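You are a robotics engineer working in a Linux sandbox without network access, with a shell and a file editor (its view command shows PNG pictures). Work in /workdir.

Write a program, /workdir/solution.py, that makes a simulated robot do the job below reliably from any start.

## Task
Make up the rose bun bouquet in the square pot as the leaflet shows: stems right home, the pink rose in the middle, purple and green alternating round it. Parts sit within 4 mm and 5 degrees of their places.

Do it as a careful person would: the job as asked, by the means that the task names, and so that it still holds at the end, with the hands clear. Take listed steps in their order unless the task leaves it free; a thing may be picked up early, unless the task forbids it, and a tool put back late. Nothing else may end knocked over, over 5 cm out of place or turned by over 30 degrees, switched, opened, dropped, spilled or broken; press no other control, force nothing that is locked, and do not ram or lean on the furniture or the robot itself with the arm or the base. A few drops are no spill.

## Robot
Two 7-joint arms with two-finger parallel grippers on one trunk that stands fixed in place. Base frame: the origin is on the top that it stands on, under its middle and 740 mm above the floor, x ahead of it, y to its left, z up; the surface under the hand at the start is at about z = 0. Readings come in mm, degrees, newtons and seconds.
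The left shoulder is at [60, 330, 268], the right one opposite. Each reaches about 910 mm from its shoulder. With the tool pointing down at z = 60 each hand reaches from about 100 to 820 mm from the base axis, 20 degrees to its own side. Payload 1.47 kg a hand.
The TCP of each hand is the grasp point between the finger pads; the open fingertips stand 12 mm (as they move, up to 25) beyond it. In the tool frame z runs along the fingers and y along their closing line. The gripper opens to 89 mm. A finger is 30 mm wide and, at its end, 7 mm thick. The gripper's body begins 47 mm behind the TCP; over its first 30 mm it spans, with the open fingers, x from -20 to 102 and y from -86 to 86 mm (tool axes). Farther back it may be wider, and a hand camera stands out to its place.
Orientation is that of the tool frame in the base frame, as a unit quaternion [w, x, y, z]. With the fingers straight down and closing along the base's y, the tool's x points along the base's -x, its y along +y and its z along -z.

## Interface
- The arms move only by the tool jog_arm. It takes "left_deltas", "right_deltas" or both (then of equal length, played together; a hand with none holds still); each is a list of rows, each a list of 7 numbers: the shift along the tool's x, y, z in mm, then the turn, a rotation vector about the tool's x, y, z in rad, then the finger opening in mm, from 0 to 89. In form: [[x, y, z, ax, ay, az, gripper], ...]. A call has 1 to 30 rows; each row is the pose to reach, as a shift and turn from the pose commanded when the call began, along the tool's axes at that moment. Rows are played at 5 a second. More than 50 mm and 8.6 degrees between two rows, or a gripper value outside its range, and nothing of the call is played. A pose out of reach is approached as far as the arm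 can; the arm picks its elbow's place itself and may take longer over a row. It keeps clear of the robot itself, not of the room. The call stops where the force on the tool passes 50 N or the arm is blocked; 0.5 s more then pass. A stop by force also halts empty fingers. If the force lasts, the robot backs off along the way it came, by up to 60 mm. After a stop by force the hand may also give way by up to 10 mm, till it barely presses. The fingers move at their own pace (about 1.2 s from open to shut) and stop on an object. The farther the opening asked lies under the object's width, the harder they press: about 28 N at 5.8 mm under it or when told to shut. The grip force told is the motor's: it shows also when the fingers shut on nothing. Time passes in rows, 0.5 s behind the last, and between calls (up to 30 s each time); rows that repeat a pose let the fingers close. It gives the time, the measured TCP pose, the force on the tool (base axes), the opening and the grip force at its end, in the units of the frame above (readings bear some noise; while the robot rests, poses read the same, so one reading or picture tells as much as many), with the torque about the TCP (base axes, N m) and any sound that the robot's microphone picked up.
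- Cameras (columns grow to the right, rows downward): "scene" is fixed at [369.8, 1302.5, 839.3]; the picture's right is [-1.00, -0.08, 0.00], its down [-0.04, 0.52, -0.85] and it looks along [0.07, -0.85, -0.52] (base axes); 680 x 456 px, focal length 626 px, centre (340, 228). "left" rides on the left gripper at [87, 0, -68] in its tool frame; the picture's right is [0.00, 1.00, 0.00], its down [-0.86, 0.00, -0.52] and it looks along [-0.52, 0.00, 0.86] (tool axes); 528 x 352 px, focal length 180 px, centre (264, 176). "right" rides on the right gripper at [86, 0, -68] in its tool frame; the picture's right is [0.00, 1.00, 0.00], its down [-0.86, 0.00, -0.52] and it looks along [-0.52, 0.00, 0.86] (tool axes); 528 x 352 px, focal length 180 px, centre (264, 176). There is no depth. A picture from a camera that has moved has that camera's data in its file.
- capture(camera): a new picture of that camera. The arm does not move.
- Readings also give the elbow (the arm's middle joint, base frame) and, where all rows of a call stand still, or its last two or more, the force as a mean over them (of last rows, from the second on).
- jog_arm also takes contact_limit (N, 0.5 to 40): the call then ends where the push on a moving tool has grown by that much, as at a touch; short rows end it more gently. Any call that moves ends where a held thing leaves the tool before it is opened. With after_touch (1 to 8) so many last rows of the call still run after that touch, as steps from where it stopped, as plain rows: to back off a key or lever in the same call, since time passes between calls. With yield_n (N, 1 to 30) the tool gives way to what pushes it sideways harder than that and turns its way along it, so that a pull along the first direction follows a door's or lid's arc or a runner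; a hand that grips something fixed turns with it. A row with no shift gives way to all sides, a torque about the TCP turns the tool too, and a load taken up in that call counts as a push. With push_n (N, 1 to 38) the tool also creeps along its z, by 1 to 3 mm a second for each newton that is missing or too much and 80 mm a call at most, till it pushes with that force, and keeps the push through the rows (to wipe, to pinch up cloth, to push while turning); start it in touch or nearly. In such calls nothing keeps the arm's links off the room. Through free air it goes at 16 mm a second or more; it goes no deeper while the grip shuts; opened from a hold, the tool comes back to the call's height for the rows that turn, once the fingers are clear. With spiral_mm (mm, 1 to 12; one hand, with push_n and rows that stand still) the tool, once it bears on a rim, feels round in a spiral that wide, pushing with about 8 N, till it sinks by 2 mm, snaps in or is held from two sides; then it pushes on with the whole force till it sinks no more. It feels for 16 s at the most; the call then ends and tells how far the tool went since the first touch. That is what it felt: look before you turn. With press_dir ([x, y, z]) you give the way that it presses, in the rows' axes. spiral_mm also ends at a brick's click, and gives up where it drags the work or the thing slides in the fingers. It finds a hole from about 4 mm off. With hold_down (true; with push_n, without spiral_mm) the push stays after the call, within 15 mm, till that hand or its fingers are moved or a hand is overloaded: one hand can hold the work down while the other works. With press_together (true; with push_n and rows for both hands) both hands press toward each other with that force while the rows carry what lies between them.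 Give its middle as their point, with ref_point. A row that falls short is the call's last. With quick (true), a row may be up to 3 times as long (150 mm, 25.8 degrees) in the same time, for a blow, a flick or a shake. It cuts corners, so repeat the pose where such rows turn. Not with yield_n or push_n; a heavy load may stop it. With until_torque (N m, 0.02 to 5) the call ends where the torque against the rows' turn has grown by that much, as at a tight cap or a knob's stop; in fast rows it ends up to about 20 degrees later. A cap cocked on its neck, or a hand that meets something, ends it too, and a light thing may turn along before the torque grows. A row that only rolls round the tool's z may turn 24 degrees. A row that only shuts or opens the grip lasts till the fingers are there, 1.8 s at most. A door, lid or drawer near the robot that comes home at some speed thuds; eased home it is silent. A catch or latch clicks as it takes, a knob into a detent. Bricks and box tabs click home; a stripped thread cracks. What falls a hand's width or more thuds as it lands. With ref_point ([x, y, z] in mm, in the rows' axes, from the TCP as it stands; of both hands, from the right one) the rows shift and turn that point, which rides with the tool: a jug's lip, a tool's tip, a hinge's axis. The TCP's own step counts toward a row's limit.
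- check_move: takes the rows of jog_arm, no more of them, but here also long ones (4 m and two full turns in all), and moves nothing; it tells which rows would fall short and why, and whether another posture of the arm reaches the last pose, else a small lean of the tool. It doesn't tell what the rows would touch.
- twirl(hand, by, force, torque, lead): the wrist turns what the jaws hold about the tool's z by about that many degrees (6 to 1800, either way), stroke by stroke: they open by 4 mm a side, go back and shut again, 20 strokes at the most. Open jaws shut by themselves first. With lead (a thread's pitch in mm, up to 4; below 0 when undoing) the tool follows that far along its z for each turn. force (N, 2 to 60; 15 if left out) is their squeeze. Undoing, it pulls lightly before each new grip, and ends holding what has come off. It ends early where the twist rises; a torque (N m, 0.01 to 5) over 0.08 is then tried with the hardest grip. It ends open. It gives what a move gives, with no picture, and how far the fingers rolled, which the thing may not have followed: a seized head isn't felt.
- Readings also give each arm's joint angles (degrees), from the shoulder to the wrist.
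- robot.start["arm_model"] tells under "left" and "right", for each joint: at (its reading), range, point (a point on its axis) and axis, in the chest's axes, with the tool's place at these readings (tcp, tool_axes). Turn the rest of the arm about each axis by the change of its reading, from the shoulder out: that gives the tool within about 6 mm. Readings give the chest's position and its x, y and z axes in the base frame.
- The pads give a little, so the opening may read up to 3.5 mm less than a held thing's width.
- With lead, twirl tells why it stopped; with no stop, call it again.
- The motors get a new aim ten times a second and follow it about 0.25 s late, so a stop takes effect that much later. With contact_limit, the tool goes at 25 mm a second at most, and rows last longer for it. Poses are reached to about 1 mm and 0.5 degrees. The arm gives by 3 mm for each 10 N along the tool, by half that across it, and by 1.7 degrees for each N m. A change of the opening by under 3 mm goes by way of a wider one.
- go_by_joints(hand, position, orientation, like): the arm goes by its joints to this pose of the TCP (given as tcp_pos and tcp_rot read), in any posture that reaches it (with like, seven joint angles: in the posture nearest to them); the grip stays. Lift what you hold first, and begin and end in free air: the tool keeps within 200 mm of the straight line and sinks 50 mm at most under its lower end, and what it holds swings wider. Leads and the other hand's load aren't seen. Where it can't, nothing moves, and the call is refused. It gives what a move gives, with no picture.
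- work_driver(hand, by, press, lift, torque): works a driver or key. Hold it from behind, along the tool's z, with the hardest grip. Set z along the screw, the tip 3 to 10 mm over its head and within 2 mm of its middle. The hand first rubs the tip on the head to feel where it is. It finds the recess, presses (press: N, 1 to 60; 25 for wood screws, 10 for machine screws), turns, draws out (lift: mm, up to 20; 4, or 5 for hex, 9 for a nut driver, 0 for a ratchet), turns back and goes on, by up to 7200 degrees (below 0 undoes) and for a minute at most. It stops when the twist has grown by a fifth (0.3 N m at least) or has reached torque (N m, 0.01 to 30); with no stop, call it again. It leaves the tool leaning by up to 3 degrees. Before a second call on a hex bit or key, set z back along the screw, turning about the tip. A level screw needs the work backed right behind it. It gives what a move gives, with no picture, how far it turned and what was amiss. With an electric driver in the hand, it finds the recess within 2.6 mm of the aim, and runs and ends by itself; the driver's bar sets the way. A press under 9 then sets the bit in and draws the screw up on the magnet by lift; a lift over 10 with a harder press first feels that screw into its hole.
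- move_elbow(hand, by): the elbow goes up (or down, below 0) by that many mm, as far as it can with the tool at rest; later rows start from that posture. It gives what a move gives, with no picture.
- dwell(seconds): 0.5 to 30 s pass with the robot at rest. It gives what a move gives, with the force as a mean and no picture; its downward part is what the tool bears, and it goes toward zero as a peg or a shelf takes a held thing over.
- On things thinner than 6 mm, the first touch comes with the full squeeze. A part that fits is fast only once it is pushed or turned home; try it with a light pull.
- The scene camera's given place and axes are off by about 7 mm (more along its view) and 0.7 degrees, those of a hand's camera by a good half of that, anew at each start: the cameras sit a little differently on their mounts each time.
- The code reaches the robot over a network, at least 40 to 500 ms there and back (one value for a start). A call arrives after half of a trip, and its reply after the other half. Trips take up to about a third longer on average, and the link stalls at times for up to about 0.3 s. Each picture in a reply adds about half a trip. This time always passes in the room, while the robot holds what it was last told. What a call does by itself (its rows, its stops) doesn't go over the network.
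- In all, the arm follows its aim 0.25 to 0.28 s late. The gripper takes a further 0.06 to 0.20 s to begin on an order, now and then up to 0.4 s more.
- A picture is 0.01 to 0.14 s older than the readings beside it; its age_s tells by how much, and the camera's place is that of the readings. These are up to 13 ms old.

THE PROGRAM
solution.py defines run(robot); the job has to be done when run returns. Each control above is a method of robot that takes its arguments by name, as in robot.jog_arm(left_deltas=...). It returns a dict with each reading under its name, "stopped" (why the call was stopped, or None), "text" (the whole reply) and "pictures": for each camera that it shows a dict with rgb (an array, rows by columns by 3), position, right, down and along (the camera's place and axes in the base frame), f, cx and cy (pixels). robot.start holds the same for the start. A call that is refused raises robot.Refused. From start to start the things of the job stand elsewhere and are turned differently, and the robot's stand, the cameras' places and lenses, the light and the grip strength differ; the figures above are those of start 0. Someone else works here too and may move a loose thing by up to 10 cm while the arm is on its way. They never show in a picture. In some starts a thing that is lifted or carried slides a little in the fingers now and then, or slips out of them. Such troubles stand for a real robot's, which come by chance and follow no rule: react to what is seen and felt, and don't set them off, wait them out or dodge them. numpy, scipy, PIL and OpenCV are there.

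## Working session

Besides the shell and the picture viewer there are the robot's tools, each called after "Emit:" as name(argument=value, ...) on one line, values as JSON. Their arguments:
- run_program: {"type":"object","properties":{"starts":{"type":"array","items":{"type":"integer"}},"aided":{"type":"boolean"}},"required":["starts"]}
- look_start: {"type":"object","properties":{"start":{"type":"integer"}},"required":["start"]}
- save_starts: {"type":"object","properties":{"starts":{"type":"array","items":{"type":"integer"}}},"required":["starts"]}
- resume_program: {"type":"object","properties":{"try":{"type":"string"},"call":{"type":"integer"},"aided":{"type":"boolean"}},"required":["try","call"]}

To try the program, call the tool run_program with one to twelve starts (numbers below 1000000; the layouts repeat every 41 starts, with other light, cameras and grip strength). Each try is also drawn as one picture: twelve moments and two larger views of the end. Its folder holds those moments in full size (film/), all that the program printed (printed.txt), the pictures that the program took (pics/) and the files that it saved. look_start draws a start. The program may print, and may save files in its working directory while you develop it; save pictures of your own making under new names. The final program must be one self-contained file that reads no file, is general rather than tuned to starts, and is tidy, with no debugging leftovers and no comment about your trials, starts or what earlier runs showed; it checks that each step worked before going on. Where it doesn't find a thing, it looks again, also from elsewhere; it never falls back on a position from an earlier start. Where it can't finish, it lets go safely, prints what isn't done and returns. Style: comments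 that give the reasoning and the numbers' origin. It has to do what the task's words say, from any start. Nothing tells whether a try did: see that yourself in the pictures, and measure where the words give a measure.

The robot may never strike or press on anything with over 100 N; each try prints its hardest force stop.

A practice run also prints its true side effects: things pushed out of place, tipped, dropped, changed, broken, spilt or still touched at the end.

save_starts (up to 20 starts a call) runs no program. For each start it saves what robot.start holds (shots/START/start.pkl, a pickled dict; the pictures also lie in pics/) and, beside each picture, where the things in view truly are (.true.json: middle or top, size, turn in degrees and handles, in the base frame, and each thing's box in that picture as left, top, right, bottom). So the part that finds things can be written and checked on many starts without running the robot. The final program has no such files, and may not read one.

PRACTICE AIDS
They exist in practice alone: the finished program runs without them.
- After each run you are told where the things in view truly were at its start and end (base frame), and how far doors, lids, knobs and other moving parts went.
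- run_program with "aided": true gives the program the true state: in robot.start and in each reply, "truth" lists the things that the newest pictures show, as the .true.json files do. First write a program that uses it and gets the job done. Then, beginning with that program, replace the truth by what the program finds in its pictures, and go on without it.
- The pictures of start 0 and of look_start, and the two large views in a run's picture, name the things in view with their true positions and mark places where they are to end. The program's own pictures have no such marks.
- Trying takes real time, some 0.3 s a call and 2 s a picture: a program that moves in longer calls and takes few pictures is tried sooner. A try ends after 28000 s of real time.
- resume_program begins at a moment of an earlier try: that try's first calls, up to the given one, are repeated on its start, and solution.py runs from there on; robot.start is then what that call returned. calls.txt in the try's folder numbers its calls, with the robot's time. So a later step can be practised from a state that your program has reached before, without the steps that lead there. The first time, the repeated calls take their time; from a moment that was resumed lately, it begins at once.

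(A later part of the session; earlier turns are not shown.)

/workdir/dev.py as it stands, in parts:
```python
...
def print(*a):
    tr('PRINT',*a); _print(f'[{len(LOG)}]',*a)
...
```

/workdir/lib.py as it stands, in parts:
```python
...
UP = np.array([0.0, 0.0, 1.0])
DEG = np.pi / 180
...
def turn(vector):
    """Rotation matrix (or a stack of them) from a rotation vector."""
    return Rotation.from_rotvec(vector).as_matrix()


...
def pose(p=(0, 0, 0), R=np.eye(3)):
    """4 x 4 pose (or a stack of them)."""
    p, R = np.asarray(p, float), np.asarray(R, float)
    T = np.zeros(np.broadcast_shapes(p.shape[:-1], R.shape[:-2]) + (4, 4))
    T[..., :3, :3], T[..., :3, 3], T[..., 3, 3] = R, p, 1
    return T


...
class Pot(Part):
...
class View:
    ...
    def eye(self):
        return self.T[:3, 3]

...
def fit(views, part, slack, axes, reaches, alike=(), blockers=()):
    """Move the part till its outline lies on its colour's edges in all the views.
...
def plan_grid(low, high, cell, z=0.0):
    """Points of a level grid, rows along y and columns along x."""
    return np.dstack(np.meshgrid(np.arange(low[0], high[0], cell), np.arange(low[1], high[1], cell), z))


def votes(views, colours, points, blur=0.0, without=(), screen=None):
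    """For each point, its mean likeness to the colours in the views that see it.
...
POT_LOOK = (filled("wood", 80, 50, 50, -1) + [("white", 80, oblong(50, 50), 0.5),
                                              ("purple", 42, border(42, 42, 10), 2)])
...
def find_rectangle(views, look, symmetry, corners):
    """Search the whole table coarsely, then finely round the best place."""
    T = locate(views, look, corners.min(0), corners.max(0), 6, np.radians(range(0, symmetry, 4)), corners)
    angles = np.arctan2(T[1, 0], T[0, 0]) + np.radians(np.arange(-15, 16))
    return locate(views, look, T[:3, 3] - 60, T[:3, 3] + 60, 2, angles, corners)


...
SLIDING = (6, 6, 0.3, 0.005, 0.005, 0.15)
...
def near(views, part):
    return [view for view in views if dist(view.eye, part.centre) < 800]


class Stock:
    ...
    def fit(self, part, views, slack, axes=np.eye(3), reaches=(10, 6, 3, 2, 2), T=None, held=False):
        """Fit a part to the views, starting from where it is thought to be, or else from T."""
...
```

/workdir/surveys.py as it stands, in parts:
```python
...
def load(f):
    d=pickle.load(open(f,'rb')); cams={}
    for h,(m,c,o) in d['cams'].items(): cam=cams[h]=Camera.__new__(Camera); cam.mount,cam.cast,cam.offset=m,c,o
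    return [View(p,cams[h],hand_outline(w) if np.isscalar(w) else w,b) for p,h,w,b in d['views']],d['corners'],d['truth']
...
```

Emit:
run_program(starts=[3,17,25,22,23,24], aided=true)

```text
start 3: the program ran to its end; ended at 794 s after 460 calls; force stops 0; side effects: none; picture: runs/021_start3/film.png
truly, at the start (base frame, mm): square gift pot middle [213.0, 239.0, 44.0], turned -127.0 degrees; stem holder middle [213.0, 477.0, 82.0], turned 10.0 degrees; pink steamed rose middle [397.0, 110.0, 29.0], turned -85.0 degrees; cupped stem middle [600.0, 607.0, 15.0], turned 110.0 degrees; purple steamed rose middle [330.0, 186.0, 29.0], turned -18.0 degrees; cupped stem middle [610.0, 390.0, 15.0], turned 54.0 degrees; green steamed rose middle [90.0, 0.0, 21.0], turned 108.0 degrees; cupped stem middle [435.0, 400.0, 66.0], turned -91.0 degrees; purple steamed rose middle [445.0, 199.0, 29.0], turned -78.0 degrees; cupped stem middle [432.0, 318.0, 66.0], turned -91.0 degrees; green steamed rose middle [450.0, 40.0, 29.0], turned 125.0 degrees; leaflet middle [641.0, -5.0, 133.0], turned -98.0 degrees; bun board middle [397.0, 110.0, 4.0], turned -85.0 degrees; stem rack middle [437.0, 444.0, 20.0], turned -91.0 degrees
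truly, at the end (base frame, mm): square gift pot middle [240.0, 212.0, 44.0], turned -128.0 degrees; stem holder middle [240.0, 213.0, 128.0], turned -37.0 degrees; pink steamed rose middle [238.0, 214.0, 217.0], turned -94.0 degrees; cupped stem middle [282.0, 218.0, 114.0], turned -65.0 degrees; purple steamed rose middle [308.0, 221.0, 173.0], turned -13.0 degrees; cupped stem middle [246.0, 171.0, 114.0], turned -84.0 degrees; green steamed rose middle [251.0, 146.0, 173.0], turned 104.0 degrees; cupped stem middle [198.0, 207.0, 114.0], turned -103.0 degrees; purple steamed rose middle [173.0, 202.0, 173.0], turned 116.0 degrees; cupped stem middle [234.0, 255.0, 114.0], turned 41.0 degrees; green steamed rose middle [231.0, 280.0, 173.0], turned 125.0 degrees; bun board middle [397.0, 110.0, 4.0], turned -85.0 degrees
[460] The bouquet is made up.
cpu 119

start 17: the program ran to its end; ended at 817 s after 448 calls; force stops 0; side effects: none; picture: runs/021_start17/film.png
truly, at the start (base frame, mm): square gift pot middle [232.0, 331.0, 44.0], turned -68.0 degrees; stem holder middle [209.0, 584.0, 82.0], turned -91.0 degrees; pink steamed rose middle [211.0, 100.0, 29.0], turned -106.0 degrees; cupped stem middle [453.0, 738.0, 15.0], turned -135.0 degrees; purple steamed rose middle [125.0, 151.0, 26.0], turned 173.0 degrees; cupped stem middle [513.0, 547.0, 17.0], turned 174.0 degrees; green steamed rose middle [156.0, 34.0, 29.0], turned 142.0 degrees; cupped stem middle [512.0, 442.0, 15.0], turned 178.0 degrees; purple steamed rose middle [321.0, 133.0, 26.0], turned 149.0 degrees; cupped stem middle [387.0, 365.0, 15.0], turned -38.0 degrees; green steamed rose middle [236.0, 15.0, 29.0], turned 104.0 degrees; leaflet middle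 [555.0, 42.0, 133.0], turned -97.0 degrees; bun board middle [211.0, 100.0, 4.0], turned -106.0 degrees; stem rack middle [348.0, 570.0, 20.0], turned -90.0 degrees
truly, at the end (base frame, mm): square gift pot middle [268.0, 341.0, 44.0], turned -68.0 degrees; stem holder middle [269.0, 342.0, 128.0], turned -158.0 degrees; pink steamed rose middle [268.0, 341.0, 217.0], turned -64.0 degrees; cupped stem middle [285.0, 381.0, 114.0], turned 16.0 degrees; purple steamed rose middle [242.0, 278.0, 173.0], turned 17.0 degrees; cupped stem middle [253.0, 303.0, 114.0], turned -167.0 degrees; green steamed rose middle [332.0, 316.0, 173.0], turned -171.0 degrees; cupped stem middle [230.0, 358.0, 114.0], turned -19.0 degrees; purple steamed rose middle [296.0, 405.0, 173.0], turned -127.0 degrees; cupped stem middle [308.0, 325.0, 114.0], turned -70.0 degrees; green steamed rose middle [205.0, 368.0, 173.0], turned -50.0 degrees; leaflet middle [555.0, 42.0, 133.0], turned -97.0 degrees
[448] The bouquet is made up.
cpu 107

start 25: the program ran to its end; ended at 955 s after 521 calls; force stops 0; side effects: none; picture: runs/021_start25/film.png
truly, at the start (base frame, mm): square gift pot middle [452.0, 230.0, 44.0], turned -11.0 degrees; stem holder middle [583.0, 532.0, 82.0], turned 29.0 degrees; pink steamed rose middle [292.0, 26.0, 29.0], turned -102.0 degrees; cupped stem middle [845.0, 494.0, 15.0], turned -130.0 degrees; purple steamed rose middle [287.0, 304.0, 21.0], turned 172.0 degrees; cupped stem middle [819.0, 267.0, 15.0], turned 124.0 degrees; green steamed rose middle [230.0, -37.0, 29.0], turned -32.0 degrees; cupped stem middle [756.0, 261.0, 35.0], turned -14.0 degrees; purple steamed rose middle [354.0, 90.0, 29.0], turned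 38.0 degrees; cupped stem middle [683.0, 158.0, 15.0], turned -55.0 degrees; green steamed rose middle [322.0, -57.0, 29.0], turned 108.0 degrees; leaflet middle [491.0, -242.0, 133.0], turned -131.0 degrees; bun board middle [292.0, 26.0, 4.0], turned -102.0 degrees; stem rack middle [720.0, 298.0, 20.0], turned -135.0 degrees
truly, at the end (base frame, mm): square gift pot middle [452.0, 230.0, 44.0], turned -11.0 degrees; stem holder middle [453.0, 230.0, 128.0], turned -11.0 degrees; pink steamed rose middle [453.0, 228.0, 217.0], turned -63.0 degrees; cupped stem middle [429.0, 265.0, 114.0], turned -12.0 degrees; purple steamed rose middle [492.0, 174.0, 173.0], turned 114.0 degrees; cupped stem middle [477.0, 195.0, 114.0], turned -84.0 degrees; green steamed rose middle [395.0, 193.0, 173.0], turned -1.0 degrees; cupped stem middle [487.0, 254.0, 114.0], turned 127.0 degrees; purple steamed rose middle [414.0, 287.0, 173.0], turned 101.0 degrees; cupped stem middle [418.0, 206.0, 114.0], turned 147.0 degrees; green steamed rose middle [509.0, 269.0, 173.0], turned 166.0 degrees; leaflet middle [491.0, -242.0, 133.0], turned -131.0 degrees; bun board middle [292.0, 26.0, 4.0], turned -102.0 degrees; ball of twine middle [296.0, -437.0, 35.0], turned -135.0 degrees
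[63] Setback: the left hand fell short (stopped in row 8 (left hand): the held thing left the tool; the commanded pose is now the measured one).
[64] Setback: the left hand has lost its load.
[311] Setback: the left hand fell short (stopped in row 8 (left hand): the held thing left the tool; the commanded pose is now the measured one).
[312] Setback: the left hand has lost its load.
[521] The bouquet is made up.
cpu 141

start 22: the program ran to its end; ended at 705 s after 324 calls; force stops 0; side effects: none; picture: runs/021_start22/film.png
truly, at the start (base frame, mm): square gift pot middle [382.0, 196.0, 44.0], turned -127.0 degrees; stem holder middle [487.0, 339.0, 82.0], turned 155.0 degrees; pink steamed rose middle [230.0, -49.0, 29.0], turned -113.0 degrees; cupped stem middle [777.0, 221.0, 15.0], turned 27.0 degrees; purple steamed rose middle [216.0, 39.0, 29.0], turned -113.0 degrees; cupped stem middle [639.0, 260.0, 66.0], turned -137.0 degrees; green steamed rose middle [87.0, 81.0, 21.0], turned -102.0 degrees; cupped stem middle [665.0, 33.0, 15.0], turned 114.0 degrees; purple steamed rose middle [303.0, 2.0, 29.0], turned 27.0 degrees; cupped stem middle [547.0, 88.0, 15.0], turned -84.0 degrees; green steamed rose middle [244.0, -136.0, 29.0], turned 97.0 degrees; leaflet middle [429.0, -237.0, 133.0], turned -126.0 degrees; bun board middle [230.0, -49.0, 4.0], turned -113.0 degrees
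truly, at the end (base frame, mm): square gift pot middle [382.0, 196.0, 44.0], turned -127.0 degrees; stem holder middle [382.0, 195.0, 128.0], turned -37.0 degrees; pink steamed rose middle [230.0, -49.0, 29.0], turned -113.0 degrees; cupped stem middle [777.0, 221.0, 15.0], turned 27.0 degrees; purple steamed rose middle [216.0, 39.0, 29.0], turned -113.0 degrees; cupped stem middle [376.0, 236.0, 114.0], turned -133.0 degrees; green steamed rose middle [87.0, 81.0, 21.0], turned -102.0 degrees; cupped stem middle [665.0, 34.0, 15.0], turned 114.0 degrees; purple steamed rose middle [303.0, 2.0, 29.0], turned 27.0 degrees; cupped stem middle [547.0, 88.0, 15.0], turned -84.0 degrees; green steamed rose middle [244.0, -136.0, 29.0], turned 97.0 degrees; leaflet middle [429.0, -237.0, 133.0], turned -126.0 degrees; stem rack middle [608.0, 229.0, 20.0], turned -137.0 degrees
[91] Setback: the pot is not to be found.
[177] Setback: the pot is not to be found.
[306] Setback: there is no room to lay the stem down.
[307] Setback: there is no room to lay the stem down.
[308] Setback: there is no room to lay the stem down.
[309] Setback: there is no room to lay the stem down.
[310] Setback: there is no room to lay the stem down.
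[311] Setback: there is no room to lay the stem down.
[312] Setback: there is no room to lay the stem down.
[313] Setback: there is no room to lay the stem down.
[314] Setback: there is no room to lay the stem down.
[315] Setback: there is no room to lay the stem down.
[316] Setback: there is no room to lay the stem down.
[317] Setback: there is no room to lay the stem down.
[324] Not done: 3 x stem, 2 x green rose, 2 x purple rose, 1 x pink rose.
cpu 240

start 23: the program ran to its end; ended at 654 s after 401 calls; force stops 0; side effects: none; picture: runs/021_start23/film.png
truly, at the start (base frame, mm): square gift pot middle [368.0, 180.0, 44.0], turned -148.0 degrees; stem holder middle [553.0, 370.0, 82.0], turned 37.0 degrees; pink steamed rose middle [273.0, -52.0, 29.0], turned -141.0 degrees; cupped stem middle [838.0, 120.0, 15.0], turned -33.0 degrees; purple steamed rose middle [301.0, 32.0, 29.0], turned -141.0 degrees; cupped stem middle [672.0, 269.0, 66.0], turned -133.0 degrees; green steamed rose middle [123.0, 44.0, 21.0], turned 49.0 degrees; cupped stem middle [639.0, 40.0, 15.0], turned -40.0 degrees; purple steamed rose middle [360.0, -41.0, 29.0], turned -1.0 degrees; cupped stem middle [498.0, 23.0, 15.0], turned -105.0 degrees; green steamed rose middle [244.0, -136.0, 29.0], turned 69.0 degrees; leaflet middle [399.0, -297.0, 133.0], turned -133.0 degrees; bun board middle [273.0, -52.0, 4.0], turned -141.0 degrees; stem rack middle [643.0, 237.0, 20.0], turned -133.0 degrees
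truly, at the end (base frame, mm): square gift pot middle [368.0, 180.0, 44.0], turned -148.0 degrees; stem holder middle [369.0, 179.0, 128.0], turned 121.0 degrees; pink steamed rose middle [370.0, 180.0, 217.0], turned -110.0 degrees; cupped stem middle [379.0, 220.0, 114.0], turned -103.0 degrees; purple steamed rose middle [353.0, 112.0, 173.0], turned -110.0 degrees; cupped stem middle [328.0, 190.0, 114.0], turned -137.0 degrees; green steamed rose middle [303.0, 196.0, 173.0], turned 60.0 degrees; cupped stem middle [410.0, 169.0, 114.0], turned -63.0 degrees; purple steamed rose middle [386.0, 246.0, 173.0], turned 12.0 degrees; cupped stem middle [360.0, 138.0, 114.0], turned 146.0 degrees; green steamed rose middle [436.0, 165.0, 173.0], turned 103.0 degrees; leaflet middle [399.0, -297.0, 133.0], turned -133.0 degrees; stem rack middle [643.0, 237.0, 20.0], turned -133.0 degrees
[401] The bouquet is made up.
cpu 87

start 24: the program ran to its end; ended at 603 s after 376 calls; force stops 0; side effects: none; picture: runs/021_start24/film.png
truly, at the start (base frame, mm): square gift pot middle [409.0, 149.0, 44.0], turned -154.0 degrees; stem holder middle [435.0, 395.0, 82.0], turned 124.0 degrees; pink steamed rose middle [248.0, -70.0, 29.0], turned -161.0 degrees; cupped stem middle [768.0, 338.0, 66.0], turned -130.0 degrees; purple steamed rose middle [304.0, -1.0, 29.0], turned -161.0 degrees; cupped stem middle [714.0, 274.0, 66.0], turned -130.0 degrees; green steamed rose middle [162.0, -51.0, 29.0], turned -91.0 degrees; cupped stem middle [659.0, 206.0, 66.0], turned -130.0 degrees; purple steamed rose middle [335.0, -90.0, 29.0], turned -21.0 degrees; cupped stem middle [634.0, 99.0, 15.0], turned 119.0 degrees; green steamed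 rose middle [193.0, -139.0, 29.0], turned 49.0 degrees; leaflet middle [513.0, -243.0, 133.0], turned -133.0 degrees; bun board middle [248.0, -70.0, 4.0], turned -161.0 degrees; ball of twine middle [225.0, -508.0, 35.0], turned -135.0 degrees
truly, at the end (base frame, mm): square gift pot middle [409.0, 149.0, 44.0], turned -154.0 degrees; stem holder middle [409.0, 149.0, 128.0], turned 117.0 degrees; pink steamed rose middle [407.0, 150.0, 217.0], turned -114.0 degrees; cupped stem middle [422.0, 189.0, 114.0], turned 154.0 degrees; purple steamed rose middle [388.0, 84.0, 173.0], turned 149.0 degrees; cupped stem middle [449.0, 136.0, 114.0], turned 2.0 degrees; green steamed rose middle [344.0, 170.0, 173.0], turned -62.0 degrees; cupped stem middle [369.0, 162.0, 114.0], turned -157.0 degrees; purple steamed rose middle [431.0, 214.0, 173.0], turned 50.0 degrees; cupped stem middle [396.0, 109.0, 114.0], turned 83.0 degrees; green steamed rose middle [474.0, 127.0, 173.0], turned 100.0 degrees; leaflet middle [513.0, -243.0, 133.0], turned -133.0 degrees; bun board middle [248.0, -70.0, 4.0], turned -161.0 degrees
[376] The bouquet is made up.
cpu 82
```

```bash
cd /workdir && grep -v '  pic' runs/021_start22/trace.txt | cut -c1-260 | head -150
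```

```text
[91] survey -> 34 views, walls 2, missing ['pot'] hol[488. 338.  95.] ste[640. 261. 107.] ste[704.  49.  25.] ste[506.  84.  24.] ste[797. 184.  24.] gre[ 243. -136.   27.] gre[89. 80. 19.] pur[302.   2.  27.] pur[218.  37.  27.] pin[231. -50.  26.] 88.8s
[91] inspect 
[91] PRINT Setback: the pot is not to be found.
[124]     fit holder 4 S 0.07/511 moved [3.5 0.7 0. ] 3.8 err [530.8  -5.9  -0.3] tilt 0.0/0
[124]     fit holder 4 S 0.09/466 moved [-4.  -3.1 -0. ] 3.8 err [552.5  -1.2  -0.3] tilt 0.0/0
[149]     fit stem 4 A 0.32/71 moved [-0.7  2.9 -0.3] 5.4 err [357.3 148.3  51.3] tilt 5.4/78
[149]     fit stem 4 A 0.30/70 moved [-0.8  2.5 -0.6] 6.6 err [357.7 149.   51. ] tilt 4.7/78
[149]     fit stem 4 A 0.31/45 moved [1.2 3.2 2.3] 3.4 err [382.6 153.8  60.3] tilt 30.5/78
[177] survey -> 30 views, walls 2, missing ['pot'] hol[488. 338.  95.] ste[639. 261. 107.] ste[506.  83.  24.] ste[704.  49.  24.] ste[798. 184.  24.] gre[ 243. -137.   26.] gre[89. 80. 19.] pur[302.   2.  27.] pur[218.  37.  27.] pin[231. -50.  26.] 78.5s
[177] inspect 
[177] PRINT Setback: the pot is not to be found.
[216]     fit holder 3 S 0.10/201 moved [ 1.1 -1.3  0. ] 4.4 err [548.7  -8.2  -0.3] tilt 0.0/0
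[216]     fit stem 4 A 0.18/133 moved [-1.9 -4.4 -2.2] 1.8 err [221.2 127.2  49.3] tilt 1.8/78
[216]     fit stem 3 A 0.18/82 moved [-0.7  3.2 -3.1] 5.7 err [219.3 128.1  49.3] tilt 11.7/78
[216]     fit stem 3 A 0.24/41 moved [-1.3  2.5 -3.5] 4.0 err [255.5 107.   76.1] tilt 43.6/78
[216]     fit stem 3 A 0.17/58 moved [-2.9 -6.4 -1.4] 3.8 err [264.1 101.8  60.2] tilt 3.8/78
[216]     fit stem 3 A 0.15/73 moved [-2.7 -0.2 -4.7] 2.4 err [239.3 131.6  37.9] tilt 11.8/78
[216]     fit stem 3 A 0.15/33 moved [ 0.1  1.5 -0.5] 0.6 err [297.1 110.1  68.6] tilt 50.4/78
[216]     fit stem 3 A 0.28/46 moved [-1.  -3.2  0.5] 2.5 err [285.3  95.7  85.8] tilt 22.7/78
[216]     fit stem 3 A 0.24/51 moved [-1.5 -2.5 -1. ] 8.4 err [287.8  92.7  70.9] tilt 8.4/78
[216]     fit stem 3 A 0.16/49 moved [-0.7 -2.8  0.4] 6.6 err [315.1  83.4  52.2] tilt 6.6/78
[216]     fit stem 3 A 0.16/51 moved [-1.1 -0.7 -2.1] 6.1 err [331.3 113.   74. ] tilt 24.3/78
[216]     fit stem 1 A 0.00/0 moved [0. 0. 0.] 0.0 err [427.  101.   53.5] tilt 180.0/78
[216]     fit stem 0 A 0.00/0 moved [0. 0. 0.] 0.0 err [456.3  37.7  -0.3] tilt 77.7/78
[216]     fit stem 0 A 0.00/0 moved [0. 0. 0.] 0.0 err [465.5  53.6 -13.6] tilt 91.7/78
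[216]     fit stem 0 A 0.00/0 moved [0. 0. 0.] 0.0 err [458.5  51.1  -7. ] tilt 99.5/78
[216] survey -> 14 views, walls 2, missing [] hol[488. 338.  95.] pot[382. 195.  50.] ste[639. 260. 107.] ste[797. 184.  24.] ste[506.  83.  24.] ste[704.  49.  24.] gre[ 243. -137.   27.] gre[88. 79. 19.] pur[302.   2.  27.] pur[218.  37.  27.] pin[231. -50. 
[216] inspect 
[216] slide_pot 
[216] plan_transfer -> holder [487.7 338.1  94.8] cost 4.7 left -0/53 open 71 direct 1.5s
[223]     fit pot 2 S 0.75/536 moved [ 0.3  0.7 -0.3] 0.2 err [ 0.1 -0.4 -0.3] tilt 0.2/0
[223]     fit pot 2 S 0.75/536 moved [ 0.3  0.7 -0.3] 0.2 err [ 0.1 -0.4 -0.3] tilt 0.2/0
[228]     fit holder 2 S 0.94/781 moved [ 0.1 -0.   0.3] 0.1 err [ 0.9 -0.9 -0.2] tilt 0.1/0
[228]     fit holder 2 S 0.94/781 moved [ 0.1 -0.   0.3] 0.1 err [ 0.9 -0.9 -0.2] tilt 0.1/0
[228] plan_transfer -> holder [487.9 338.1  95. ] cost 6.6 left -0/53 open 71 direct 1.3s
[228] pick 
[232]     fit holder 1 S 0.98/238 moved [-0.1 -0.  -0.1] 0.1 err [ 0.8 -0.9 -0.4] tilt 0.0/0
[233]    jog_arm left [487.7, 338.2, 167.3] F [-0.5, -0.5, 0.4] w 70.7 0.1 
[234]     fit holder 1 S 0.98/406 moved [-0.   0.1  0.2] 0.1 err [ 0.9 -0.7 -0.1] tilt 0.1/0
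[237]     fit holder 1 H 0.95/399 moved [-0.   0.2 -0.2] 0.2 err [ 0.  -0.7  0.1] tilt 0.1/0
[237] fit 
[239]     fit holder 1 H 0.91/413 moved [ 0.3  0.2 -0.1] 0.4 err [ 0.1 -0.1 -0. ] tilt 0.5/0
[239]     fit pot 1 S 0.68/22 moved [-0.1 -0.1  0. ] 0.1 err [ 0.1 -0.5 -0.5] tilt 0.0/0
[243]     fit pot 2 S 0.57/182 moved [-0.1 -0.5  0. ] 0.4 err [ 0.1 -0.9 -0.5] tilt 0.1/0
[249]     fit pot 4 S 0.77/452 moved [-0.2 -0.3 -0. ] 0.2 err [-0.  -0.7 -0.5] tilt 0.2/0
[249] insert 
[251]    jog_arm left [382.7, 195.7, 267.0] F [-0.3, -0.6, -0.9] w 54.2 27.8 
[252]     fit holder 1 H 0.90/411 moved [-1.9 -3.1 -2.5] 6.8 err [ 0.2  0.5 -0.5] tilt 3.5/3
[252]     fit pot 1 S 0.63/41 moved [ 0.8 -0.4  0. ] 0.4 err [ 0.7 -1.1 -0.5] tilt 0.0/0
[254]    jog_arm left [381.5, 194.1, 216.0] F [-0.1, 0.5, -0.6] w 54.2 28.2 ['stopped in row 19 (left hand): touch']
[256] inspect 
[260]     fit holder 2 S 0.96/589 moved [0.5 0.  0.2] 0.4 err [ 0.5  0.3 -0.1] tilt 0.2/0
[260]     fit holder 2 A 0.96/590 moved [ 0.  -0.1  0.3] 0.2 err [ 0.6  0.3 -0. ] tilt 0.2/0
[260] plan_transfer -> stem [639.1 260.5 107. ] cost 4.9 left 35/53 open 71 direct 3.1s
[265]     fit stem 2 A 0.91/237 moved [-0.1  0.9  0.5] 3.2 err [ 0.5  0.1 -1.1] tilt 1.7/2
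[265]     fit stem 2 A 0.91/237 moved [-0.1  0.9  0.5] 3.2 err [ 0.5  0.1 -1.1] tilt 1.7/2
[265] plan_transfer -> stem [639.1 261.3 107.4] cost 6.8 left 25/53 open 71 direct 0.9s
[265] pick 
[268]     fit stem 1 S 0.99/99 moved [-0.3 -0.7 -0. ] 0.2 err [ 0.2 -0.5 -1.1] tilt 1.7/2
[269]    jog_arm left [642.2, 265.3, 126.3] F [-0.8, -0.6, 0.0] w 70.8 0.0 
[270]     fit stem 1 S 0.96/180 moved [-0.3 -0.3  0.2] 3.0 err [ 0.1 -0.2 -0.8] tilt 1.8/2
[273]     fit stem 1 H 0.93/204 moved [-0.7 -0.8 -0.2] 0.8 err [-0.2 -0.7 -0.4] tilt 2.2/2
[273] fit 
[275]     fit stem 1 H 0.93/215 moved [ 0.1 -0.1  0. ] 0.2 err [-0.3 -0.7  0.1] tilt 22.3/22
[275]     fit holder 1 S 0.98/180 moved [ 0.  -0.8 -0. ] 0.1 err [ 0.5 -0.5 -0.3] tilt 0.1/0
[275] insert 
[277]    jog_arm left [375.9, 279.4, 209.2] F [1.3, 0.8, 0.1] w 53.2 27.8 
[278]     fit stem 1 H 0.94/181 moved [ 0.5  0.7 -0. ] 0.4 err [ 0.8 -0.  -0.4] tilt 22.2/22
[278]     fit holder 1 S 0.84/298 moved [ 0.2 -0.3  0.1] 0.1 err [ 0.7  0.  -0.2] tilt 0.1/0
[280]    jog_arm left [377.1, 263.5, 168.8] F [-0.8, -0.4, 1.5] w 51.8 27.9 ['stopped in row 16 (left hand): touch']
[281]    jog_arm left [377.5, 263.3, 168.5] F [-4.3, 2.6, 11.7] w 51.8 28.5 
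[283] inspect 
[289]     fit holder 2 S 0.92/749 moved [-0.4 -0.7  0. ] 0.1 err [ 0.1 -0.4 -0.3] tilt 0.1/0
[289]     fit stem 2 A 0.93/196 moved [-0.5 -0.2 -0.6] 6.7 err [ 0.5  0.4 -0.7] tilt 21.1/22
[289]     fit holder 2 A 0.92/746 moved [-0. -0.  0.] 0.1 err [ 0.1 -0.4 -0.3] tilt 0.1/0
[289] plan_transfer -> stem [704.4  48.7  24.4] cost 10.3 left -78/53 open 71 relay [310.9 572.6   2.8] 6.0s
[298]     fit stem 2 A 0.96/420 moved [-0.4  0.4  0.3] 3.0 err [0.6 0.2 0.6] tilt 77.6/78
[298]     fit stem 2 A 0.96/420 moved [-0.4  0.4  0.3] 3.0 err [0.6 0.2 0.6] tilt 77.6/78
[298] plan_transfer -> stem [704.   49.1  24.7] cost 12.1 left -78/53 open 71 relay [517.7 721.6   2.8] 2.6s
[298] pick 
[301]     fit stem 1 S 1.00/123 moved [ 0.1 -0.3 -0. ] 0.0 err [ 0.7 -0.1  0.5] tilt 77.6/78
[302]    jog_arm left [711.5, 55.1, 38.1] F [0.1, -0.1, -0.7] w 70.5 0.0 
[303]     fit stem 1 S 0.74/155 moved [ 0.3  0.4 -0.1] 0.7 err [0.7 1.  0.4] tilt 77.6/78
[306]     fit stem 1 H 0.69/156 moved [-0.5 -0.4 -0.7] 0.5 err [ 0.5  0.1 -0.2] tilt 77.8/78
[306]     fit stem 1 H 0.57/166 moved [-1.2 -1.5 -4.3] 4.3 err [-0.9 -0.5  1.6] tilt 83.1/78
[306]     fit stem 1 H 0.68/156 moved [-0.7 -0.3  0.8] 10.1 err [ 0.5 -0.  -0.4] tilt 77.6/78
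[306]     fit stem 1 H 0.57/166 moved [-1.5 -1.9 -5.7] 14.3 err [-0.9 -0.5  1.7] tilt 83.2/78
[306]     fit stem 1 H 0.58/165 moved [-1.8 -0.9  0. ] 25.1 err [-1.  -0.7  1. ] tilt 82.5/78
[306]     fit stem 1 H 0.57/167 moved [-2.1 -2.3 -7. ] 24.1 err [-0.8 -0.5  1.9] tilt 83.4/78
[306]     fit stem 1 H 0.58/163 moved [ 3.7  0.2 -2.7] 32.9 err [ 37.5   4.  -37.7] tilt 19.1/78
[306]     fit stem 1 H 0.58/167 moved [-2.8 -2.7 -8.1] 33.9 err [-0.8 -0.4  2.2] tilt 83.6/78
[306]     fit stem 1 H 0.63/164 moved [ 3.3  0.4 -0.8] 25.2 err [ 39.5   4.7 -37.6] tilt 17.5/78
[306]     fit stem 1 H 0.56/174 moved [-3.7 -3.2 -9. ] 43.5 err [-0.7 -0.3  2.6] tilt 84.0/78
[306]     fit stem 1 H 0.64/152 moved [ 1.8  0.  -0.6] 9.2 err [ 34.8   3.6 -37.4] tilt 21.7/78
[306]     fit stem 1 H 0.73/154 moved [3.7 3.4 6.8] 45.0 err [45.5 32.  65. ] tilt 166.7/78
[306] lay_down 
[306] PRINT Setback: there is no room to lay the stem down.
[307] lay_down 
[307] PRINT Setback: there is no room to lay the stem down.
[308] lay_down 
[308] PRINT Setback: there is no room to lay the stem down.
[309] lay_down 
[309] PRINT Setback: there is no room to lay the stem down.
[310] lay_down 
[310] PRINT Setback: there is no room to lay the stem down.
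[311] lay_down 
[311] PRINT Setback: there is no room to lay the stem down.
[312] lay_down 
[312] PRINT Setback: there is no room to lay the stem down.
[313] lay_down 
[313] PRINT Setback: there is no room to lay the stem down.
[314] lay_down 
[314] PRINT Setback: there is no room to lay the stem down.
[315] lay_down 
[315] PRINT Setback: there is no room to lay the stem down.
[316] lay_down 
[316] PRINT Setback: there is no room to lay the stem down.
[317] lay_down 
[317] PRINT Setback: there is no room to lay the stem down.
[317] leave 
[317] lay_down 
[318]    jog_arm left [711.8, 55.0, 38.3] F [0.2, -0.1, 0.9] w 52.4 27.5 ['stopped in row 5 (left hand): touch']
[324] PRINT Not done: 3 x stem, 2 x green rose, 2 x purple rose, 1 x pink rose.
```

View /workdir/runs/021_start22/film.png

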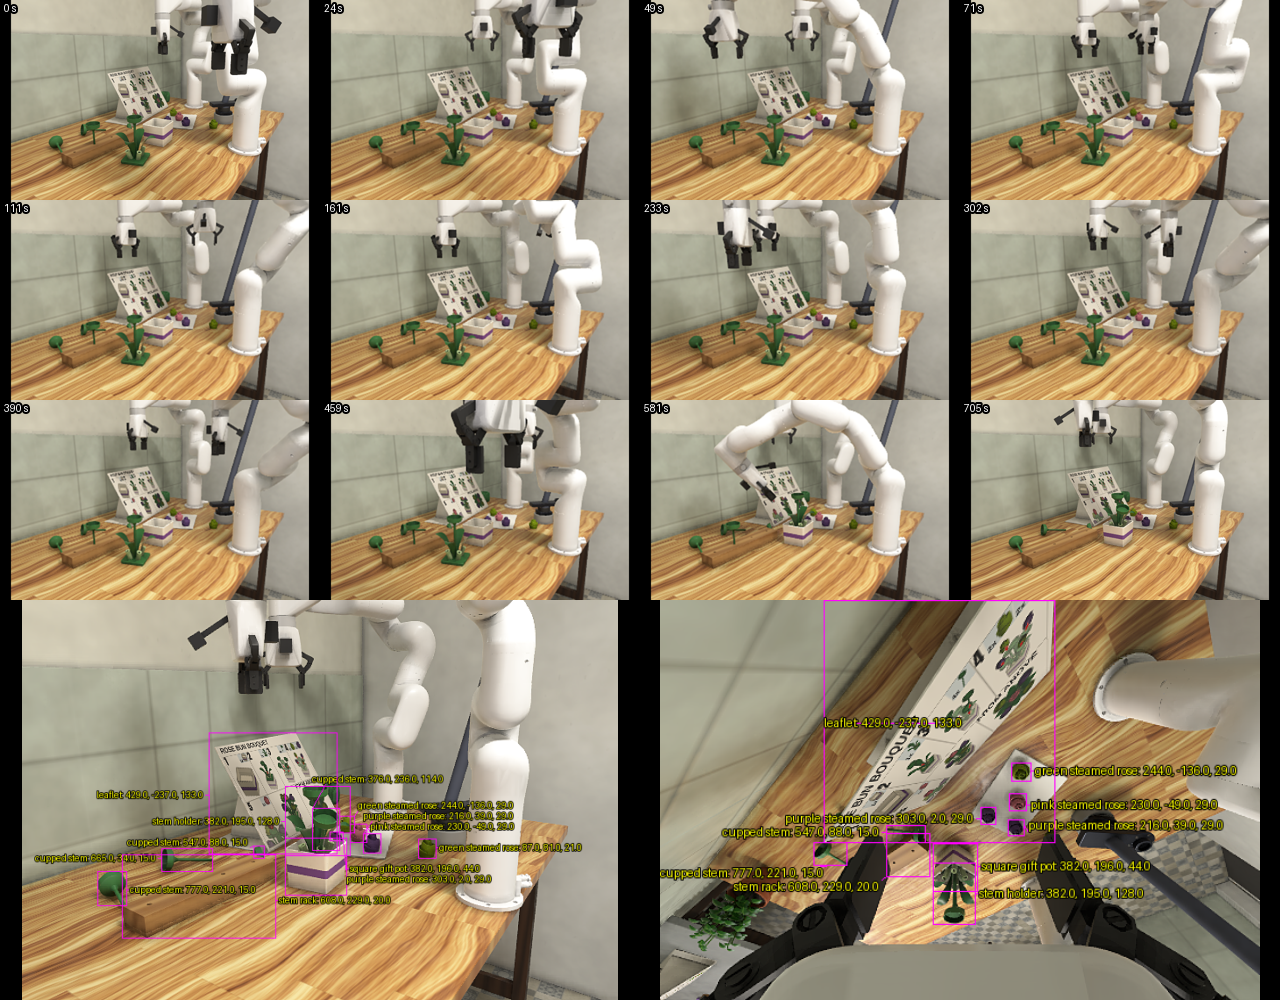

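```bash
cd /workdir && cat surveys.py svtest.py replay.py rp.py pics.py | head -150; grep -n 'pic ' runs/021_start22/trace.txt | sed -n '1,200p' | tr '\n' ' ' | cut -c1-2500
```

```text
# surveys.py: cache every survey of the given runs as v/sv/<run>_<call>.pkl ; load(f) gives views, corners, truth
import sys,pickle,glob,os,re,time
exec(open('/workdir/lib.py').read()); np.set_printoptions(suppress=True,precision=1,linewidth=220)
def P(run): return [f for f in sorted(glob.glob(f'runs/{run}/pics/*.png'),key=lambda f:int(os.path.basename(f).split('_')[0])) if not os.path.basename(f).startswith('000')]
def walk(run):
    """yields (call, view) for each capture, with calibrated cameras; the room is kept up to date"""
    s,L=pickle.load(open(f'runs/{run}/log.pkl','rb')); L=[(k,r) for k,r in L if not isinstance(r,str)]; files=P(run)
    class R:
        start=s
        def capture(self,camera): return self.r
    rb=R(); room=Room(rb); i=0; out=[]
    for n,(k,r) in enumerate(L):
        if k!='capture':
            for h in room.hands:
                if h.name+'_tcp_pos' in r: h.read(r)
            continue
        c=list(r['pictures'])[0]; i+=1
        if c=='scene': continue
        rb.r=dict(r,pictures={c:dict(r['pictures'][c],rgb=cv2.imread(files[i-1])[...,::-1].copy())})
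        v=room.hands[HANDS.index(c)].look(); v.truth=r.get('truth') or []; v.call=n+1; v.hand=c; v.n=i-1; out.append(v)
    return room,out
def load(f):
    d=pickle.load(open(f,'rb')); cams={}
    for h,(m,c,o) in d['cams'].items(): cam=cams[h]=Camera.__new__(Camera); cam.mount,cam.cast,cam.offset=m,c,o
    return [View(p,cams[h],hand_outline(w) if np.isscalar(w) else w,b) for p,h,w,b in d['views']],d['corners'],d['truth']
if __name__=='__main__':
  os.makedirs('v/sv',exist_ok=True)
  for run in sys.argv[1:]:
    room,V=walk(run)
    try: S=[(int(a),int(b)) for a,b in re.findall(r'\[(\d+)\] survey -> (\d+) views',open(f'runs/{run}/trace.txt').read())]
    except FileNotFoundError: S=[(V[min(len(V),18)-1].call,min(len(V),18))]
    for j,(call,n) in enumerate(S):
        W=[v for v in V if v.call<=call][-n:]
        if j==0: calibrate(W); corners,_=find_table(W,room.feet)
        truth={(t['name'],tuple(t['centre'])):t for v in W for t in v.truth}
        pickle.dump(dict(cams={h.name:(h.camera.mount,h.camera.cast,h.camera.offset) for h in room.hands},views=[(v.picture,v.hand,v.gripper,v.body) for v in W],corners=corners,truth=list(truth.values())),open(f'v/sv/{run}_{call}.pkl','wb'))
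    print(run,S,flush=True)
from surveys import *
KEY={'pot':'gift','holder':'holder','stem':'cupped'}
_bf=Stock.best_fit
def bf(self,guesses,views,slack,reaches):
    r=_bf(self,guesses,views,slack,reaches)
    if r:
        f=self.fit(r,near(views,r),slack,reaches=(2,)); r.q=f'{f.share:.2f}/{f.seen}'
    return r
Stock.best_fit=bf
for f in sorted(glob.glob('v/sv/*.pkl')) if len(sys.argv)<2 else sys.argv[1:]:
    V,corners,truth=load(f); t0=time.time(); S=Stock(V,corners,np.array([[60,330,0],[60,-330,0.]])); o=[]
    for p in S.parts:
        ts=[t for t in truth if KEY.get(p.name,p.name.split()[0]+' steamed') in t['name']]
        c=carry(p.T,UP*{'pot':43.5,'holder':81.7,'stem':57.5}.get(p.name,20.8)); e=min([dist(t['centre'],c) for t in ts],default=-1)
        o.append(f"{p.name[:3]}{'*' if p.seat is not None else ''} {e:.0f}"+(f"({p.q})" if hasattr(p,'q') else ''))
    print(f[5:-4],len(V),f'{time.time()-t0:.0f}s',S.missing(),*o,flush=True)
# replay.py run  -> runs the run's own solution.py (or, with 'new', the present one) against the logged replies
import sys,pickle,glob,cv2,os
def replayer(run):
    start,LOG=pickle.load(open(f'runs/{run}/log.pkl','rb'))
    pics=[f for f in sorted(glob.glob(f'runs/{run}/pics/*.png'),key=lambda f:int(os.path.basename(f).split('_')[0])) if not os.path.basename(f).startswith('000')]
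    class Stop(BaseException): pass
    class R:
        class Refused(Exception): pass
        def __init__(s): s.start=start; s.i=0; s.p=0; s.until=1e9; s.Stop=Stop
        def __getattr__(s,k):
            def g(**kw):
                if s.i>=min(len(LOG),s.until): raise Stop()
                k0,r=LOG[s.i]; s.i+=1
                assert k0==k,(s.i,k0,k)
                if isinstance(r,str): raise s.Refused(r)
                if k=='capture':
                    r=dict(r); r['pictures']={c:dict(p,rgb=cv2.imread(pics[s.p])[...,::-1].copy()) for c,p in r['pictures'].items()}; s.p+=1
                return r
            return g
    return R()
import sys,importlib.util
from replay import replayer
def rp(run,until,path=None):
    """replay up to call number `until`; returns (module, job)"""
    sp=importlib.util.spec_from_file_location('sol',path or f'runs/{run}/solution.py'); m=importlib.util.module_from_spec(sp); sp.loader.exec_module(m)
    R=replayer(run); R.until=until; job=m.Job(R)
    try: job.work()
    except R.Stop: pass
    except Exception as e: print('EXC',repr(e))
    return m,job
import sys,glob,cv2,os,numpy as np
# pics.py run i,j,k cols scale
P=[f for f in sorted(glob.glob(f'runs/{sys.argv[1]}/pics/*.png'),key=lambda f:int(os.path.basename(f).split('_')[0])) if not os.path.basename(f).startswith('000')]
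I=[j for a in sys.argv[2].split(',') for j in (range(int(a.split('-')[0]),int(a.split('-')[1])+1) if '-' in a else [int(a)])]
s=float(sys.argv[4]); c=int(sys.argv[3]); ims=[]
for i in I:
    im=cv2.resize(cv2.imread(P[i]),(int(528*s),int(352*s)),interpolation=cv2.INTER_CUBIC); cv2.putText(im,str(i),(3,20),0,.7,(0,255,255),2); ims.append(im)
while len(ims)%c: ims.append(ims[0]*0)
cv2.imwrite('v/a.png',np.vstack([np.hstack(ims[i:i+c]) for i in range(0,len(ims),c)]))
1:[6]   pic 0 left 2:[8]   pic 1 left 3:[10]   pic 2 left 4:[12]   pic 3 left 5:[14]   pic 4 right 6:[16]   pic 5 right 7:[18]   pic 6 right 8:[20]   pic 7 right 9:[22]   pic 8 left 10:[29]   pic 9 left 11:[34]   pic 10 left 12:[36]   pic 11 right 13:[38]   pic 12 right 14:[40]   pic 13 right 15:[42]   pic 14 left 16:[46]   pic 15 left 17:[48]   pic 16 left 18:[50]   pic 17 left 19:[52]   pic 18 left 20:[54]   pic 19 left 21:[56]   pic 20 left 22:[58]   pic 21 left 23:[61]   pic 22 left 24:[64]   pic 23 left 25:[66]   pic 24 left 26:[68]   pic 25 left 27:[70]   pic 26 left 28:[74]   pic 27 left 29:[80]   pic 28 left 30:[83]   pic 29 left 31:[85]   pic 30 left 32:[87]   pic 31 left 33:[89]   pic 32 left 34:[91]   pic 33 left 38:[96]   pic 34 left 39:[99]   pic 35 left 40:[101]   pic 36 right 41:[103]   pic 37 right 42:[105]   pic 38 left 43:[107]   pic 39 right 44:[109]   pic 40 right 45:[111]   pic 41 right 46:[113]   pic 42 right 47:[115]   pic 43 right 48:[117]   pic 44 left 49:[120]   pic 45 left 50:[122]   pic 46 left 51:[124]   pic 47 left 54:[128]   pic 48 left 55:[133]   pic 49 left 56:[135]   pic 50 left 57:[137]   pic 51 left 58:[139]   pic 52 left 59:[141]   pic 53 left 60:[145]   pic 54 left 61:[149]   pic 55 left 65:[153]   pic 56 left 66:[160]   pic 57 left 67:[164]   pic 58 left 68:[166]   pic 59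 left 69:[169]   pic 60 left 70:[173]   pic 61 left 71:[175]   pic 62 left 72:[177]   pic 63 left 76:[182]   pic 64 left 77:[185]   pic 65 left 78:[188]   pic 66 left 79:[190]   pic 67 left 80:[195]   pic 68 left 81:[200]   pic 69 left 82:[202]   pic 70 left 83:[204]   pic 71 right 84:[206]   pic 72 right 85:[208]   pic 73 right 86:[210]   pic 74 right 87:[212]   pic 75 right 88:[214]   pic 76 right 89:[216]   pic 77 right 109:[221]   pic 78 left 110:[223]   pic 79 left 113:[225]   pic 80 left 114:[228]   pic 81 left 119:[232]   pic 82 left 122:[234]   pic 83 left 124:[237]   pic 84 left 127:[239]   pic 85 left 130:[241]   pic 86 left 131:[243]   pic 87 left 133:[246]   pic 88 left 134:[249]   pic 89 left 138:[252]   pic 90 left 143:[258]   pic 91 left 144:[260]   pic 92 left 148:[263]   pic 93 left 149:[265]   pic 94 left 154:[268]   pic 95 left 157:[270]   pic 96 left 159:[273]   pic 97 left 162:[275]   pic 98 left 167:[278]   pic 99 left 173:[286]   pic 100 left 174:[289]   pic 101 left 179:[296]   pic 102 left 180:[298]   pic 103 left 185:[301]   pic 104 left 188:[303]   pic 105 left 190:[306]   pic 106 left 
```

```bash
cd /workdir && python3 surveys.py 021_start22 && ls v/sv | wc -l && cat > t19.py <<'E'
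from surveys import *
for f in sys.argv[1:]:
    V,corners,truth=load(f)
    T=find_rectangle(V,POT_LOOK,90,corners)
    t=[t for t in truth if 'gift' in t['name']][0]
    print(f,len(V),T[:3,3],np.degrees(np.arctan2(T[1,0],T[0,0])),t['centre'],t['yaw'])
    T0=pose([*t['centre'][:2],0],turn(UP*t['yaw']*DEG))
    for TT in (T,T0):
        p=Pot(TT); r=fit(near(V,p),p,SLIDING,np.eye(3),(4,3,2,2)); print('  ',r.T[:3,3],r.seen,r.share)
    grid=plan_grid((-100,-600),(1000,800),2,80)
    w,wh,pu,s=votes(V,['wood','white','purple'],grid)
    g2=plan_grid((-100,-600),(1000,800),2,42); pu=votes(V,['purple'],g2)[0]
    cv2.imwrite('v/a.png',np.uint8(255*np.hstack([w,wh,pu])))
E
python3 t19.py v/sv/021_start22_216.pkl v/sv/021_start22_177.pkl v/sv/021_start22_91.pkl
```

```text
021_start22 [(91, 34), (177, 30), (216, 14)]
58
v/sv/021_start22_216.pkl 14 [382. 196.   0.] 53.99999999999999 [382.0, 196.0, 44.0] -127.0
   [381.9 194.8   0.5] 1003 0.8853439680957128
   [381.9 194.8   0.5] 1003 0.8843469591226321
v/sv/021_start22_177.pkl 30 [256.  -0.   0.] 91.0 [382.0, 196.0, 44.0] -127.0
   [255.8   1.9  -0. ] 2367 0.0777355302070131
   [382.5 195.4   0.5] 1833 0.784506273867976
v/sv/021_start22_91.pkl 34 [256.  -2.   0.] 0.0 [382.0, 196.0, 44.0] -127.0
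   [254.   -0.7  -0. ] 2566 0.07131722525331255
   [382.2 195.2   0.7] 2497 0.7865438526231477
```

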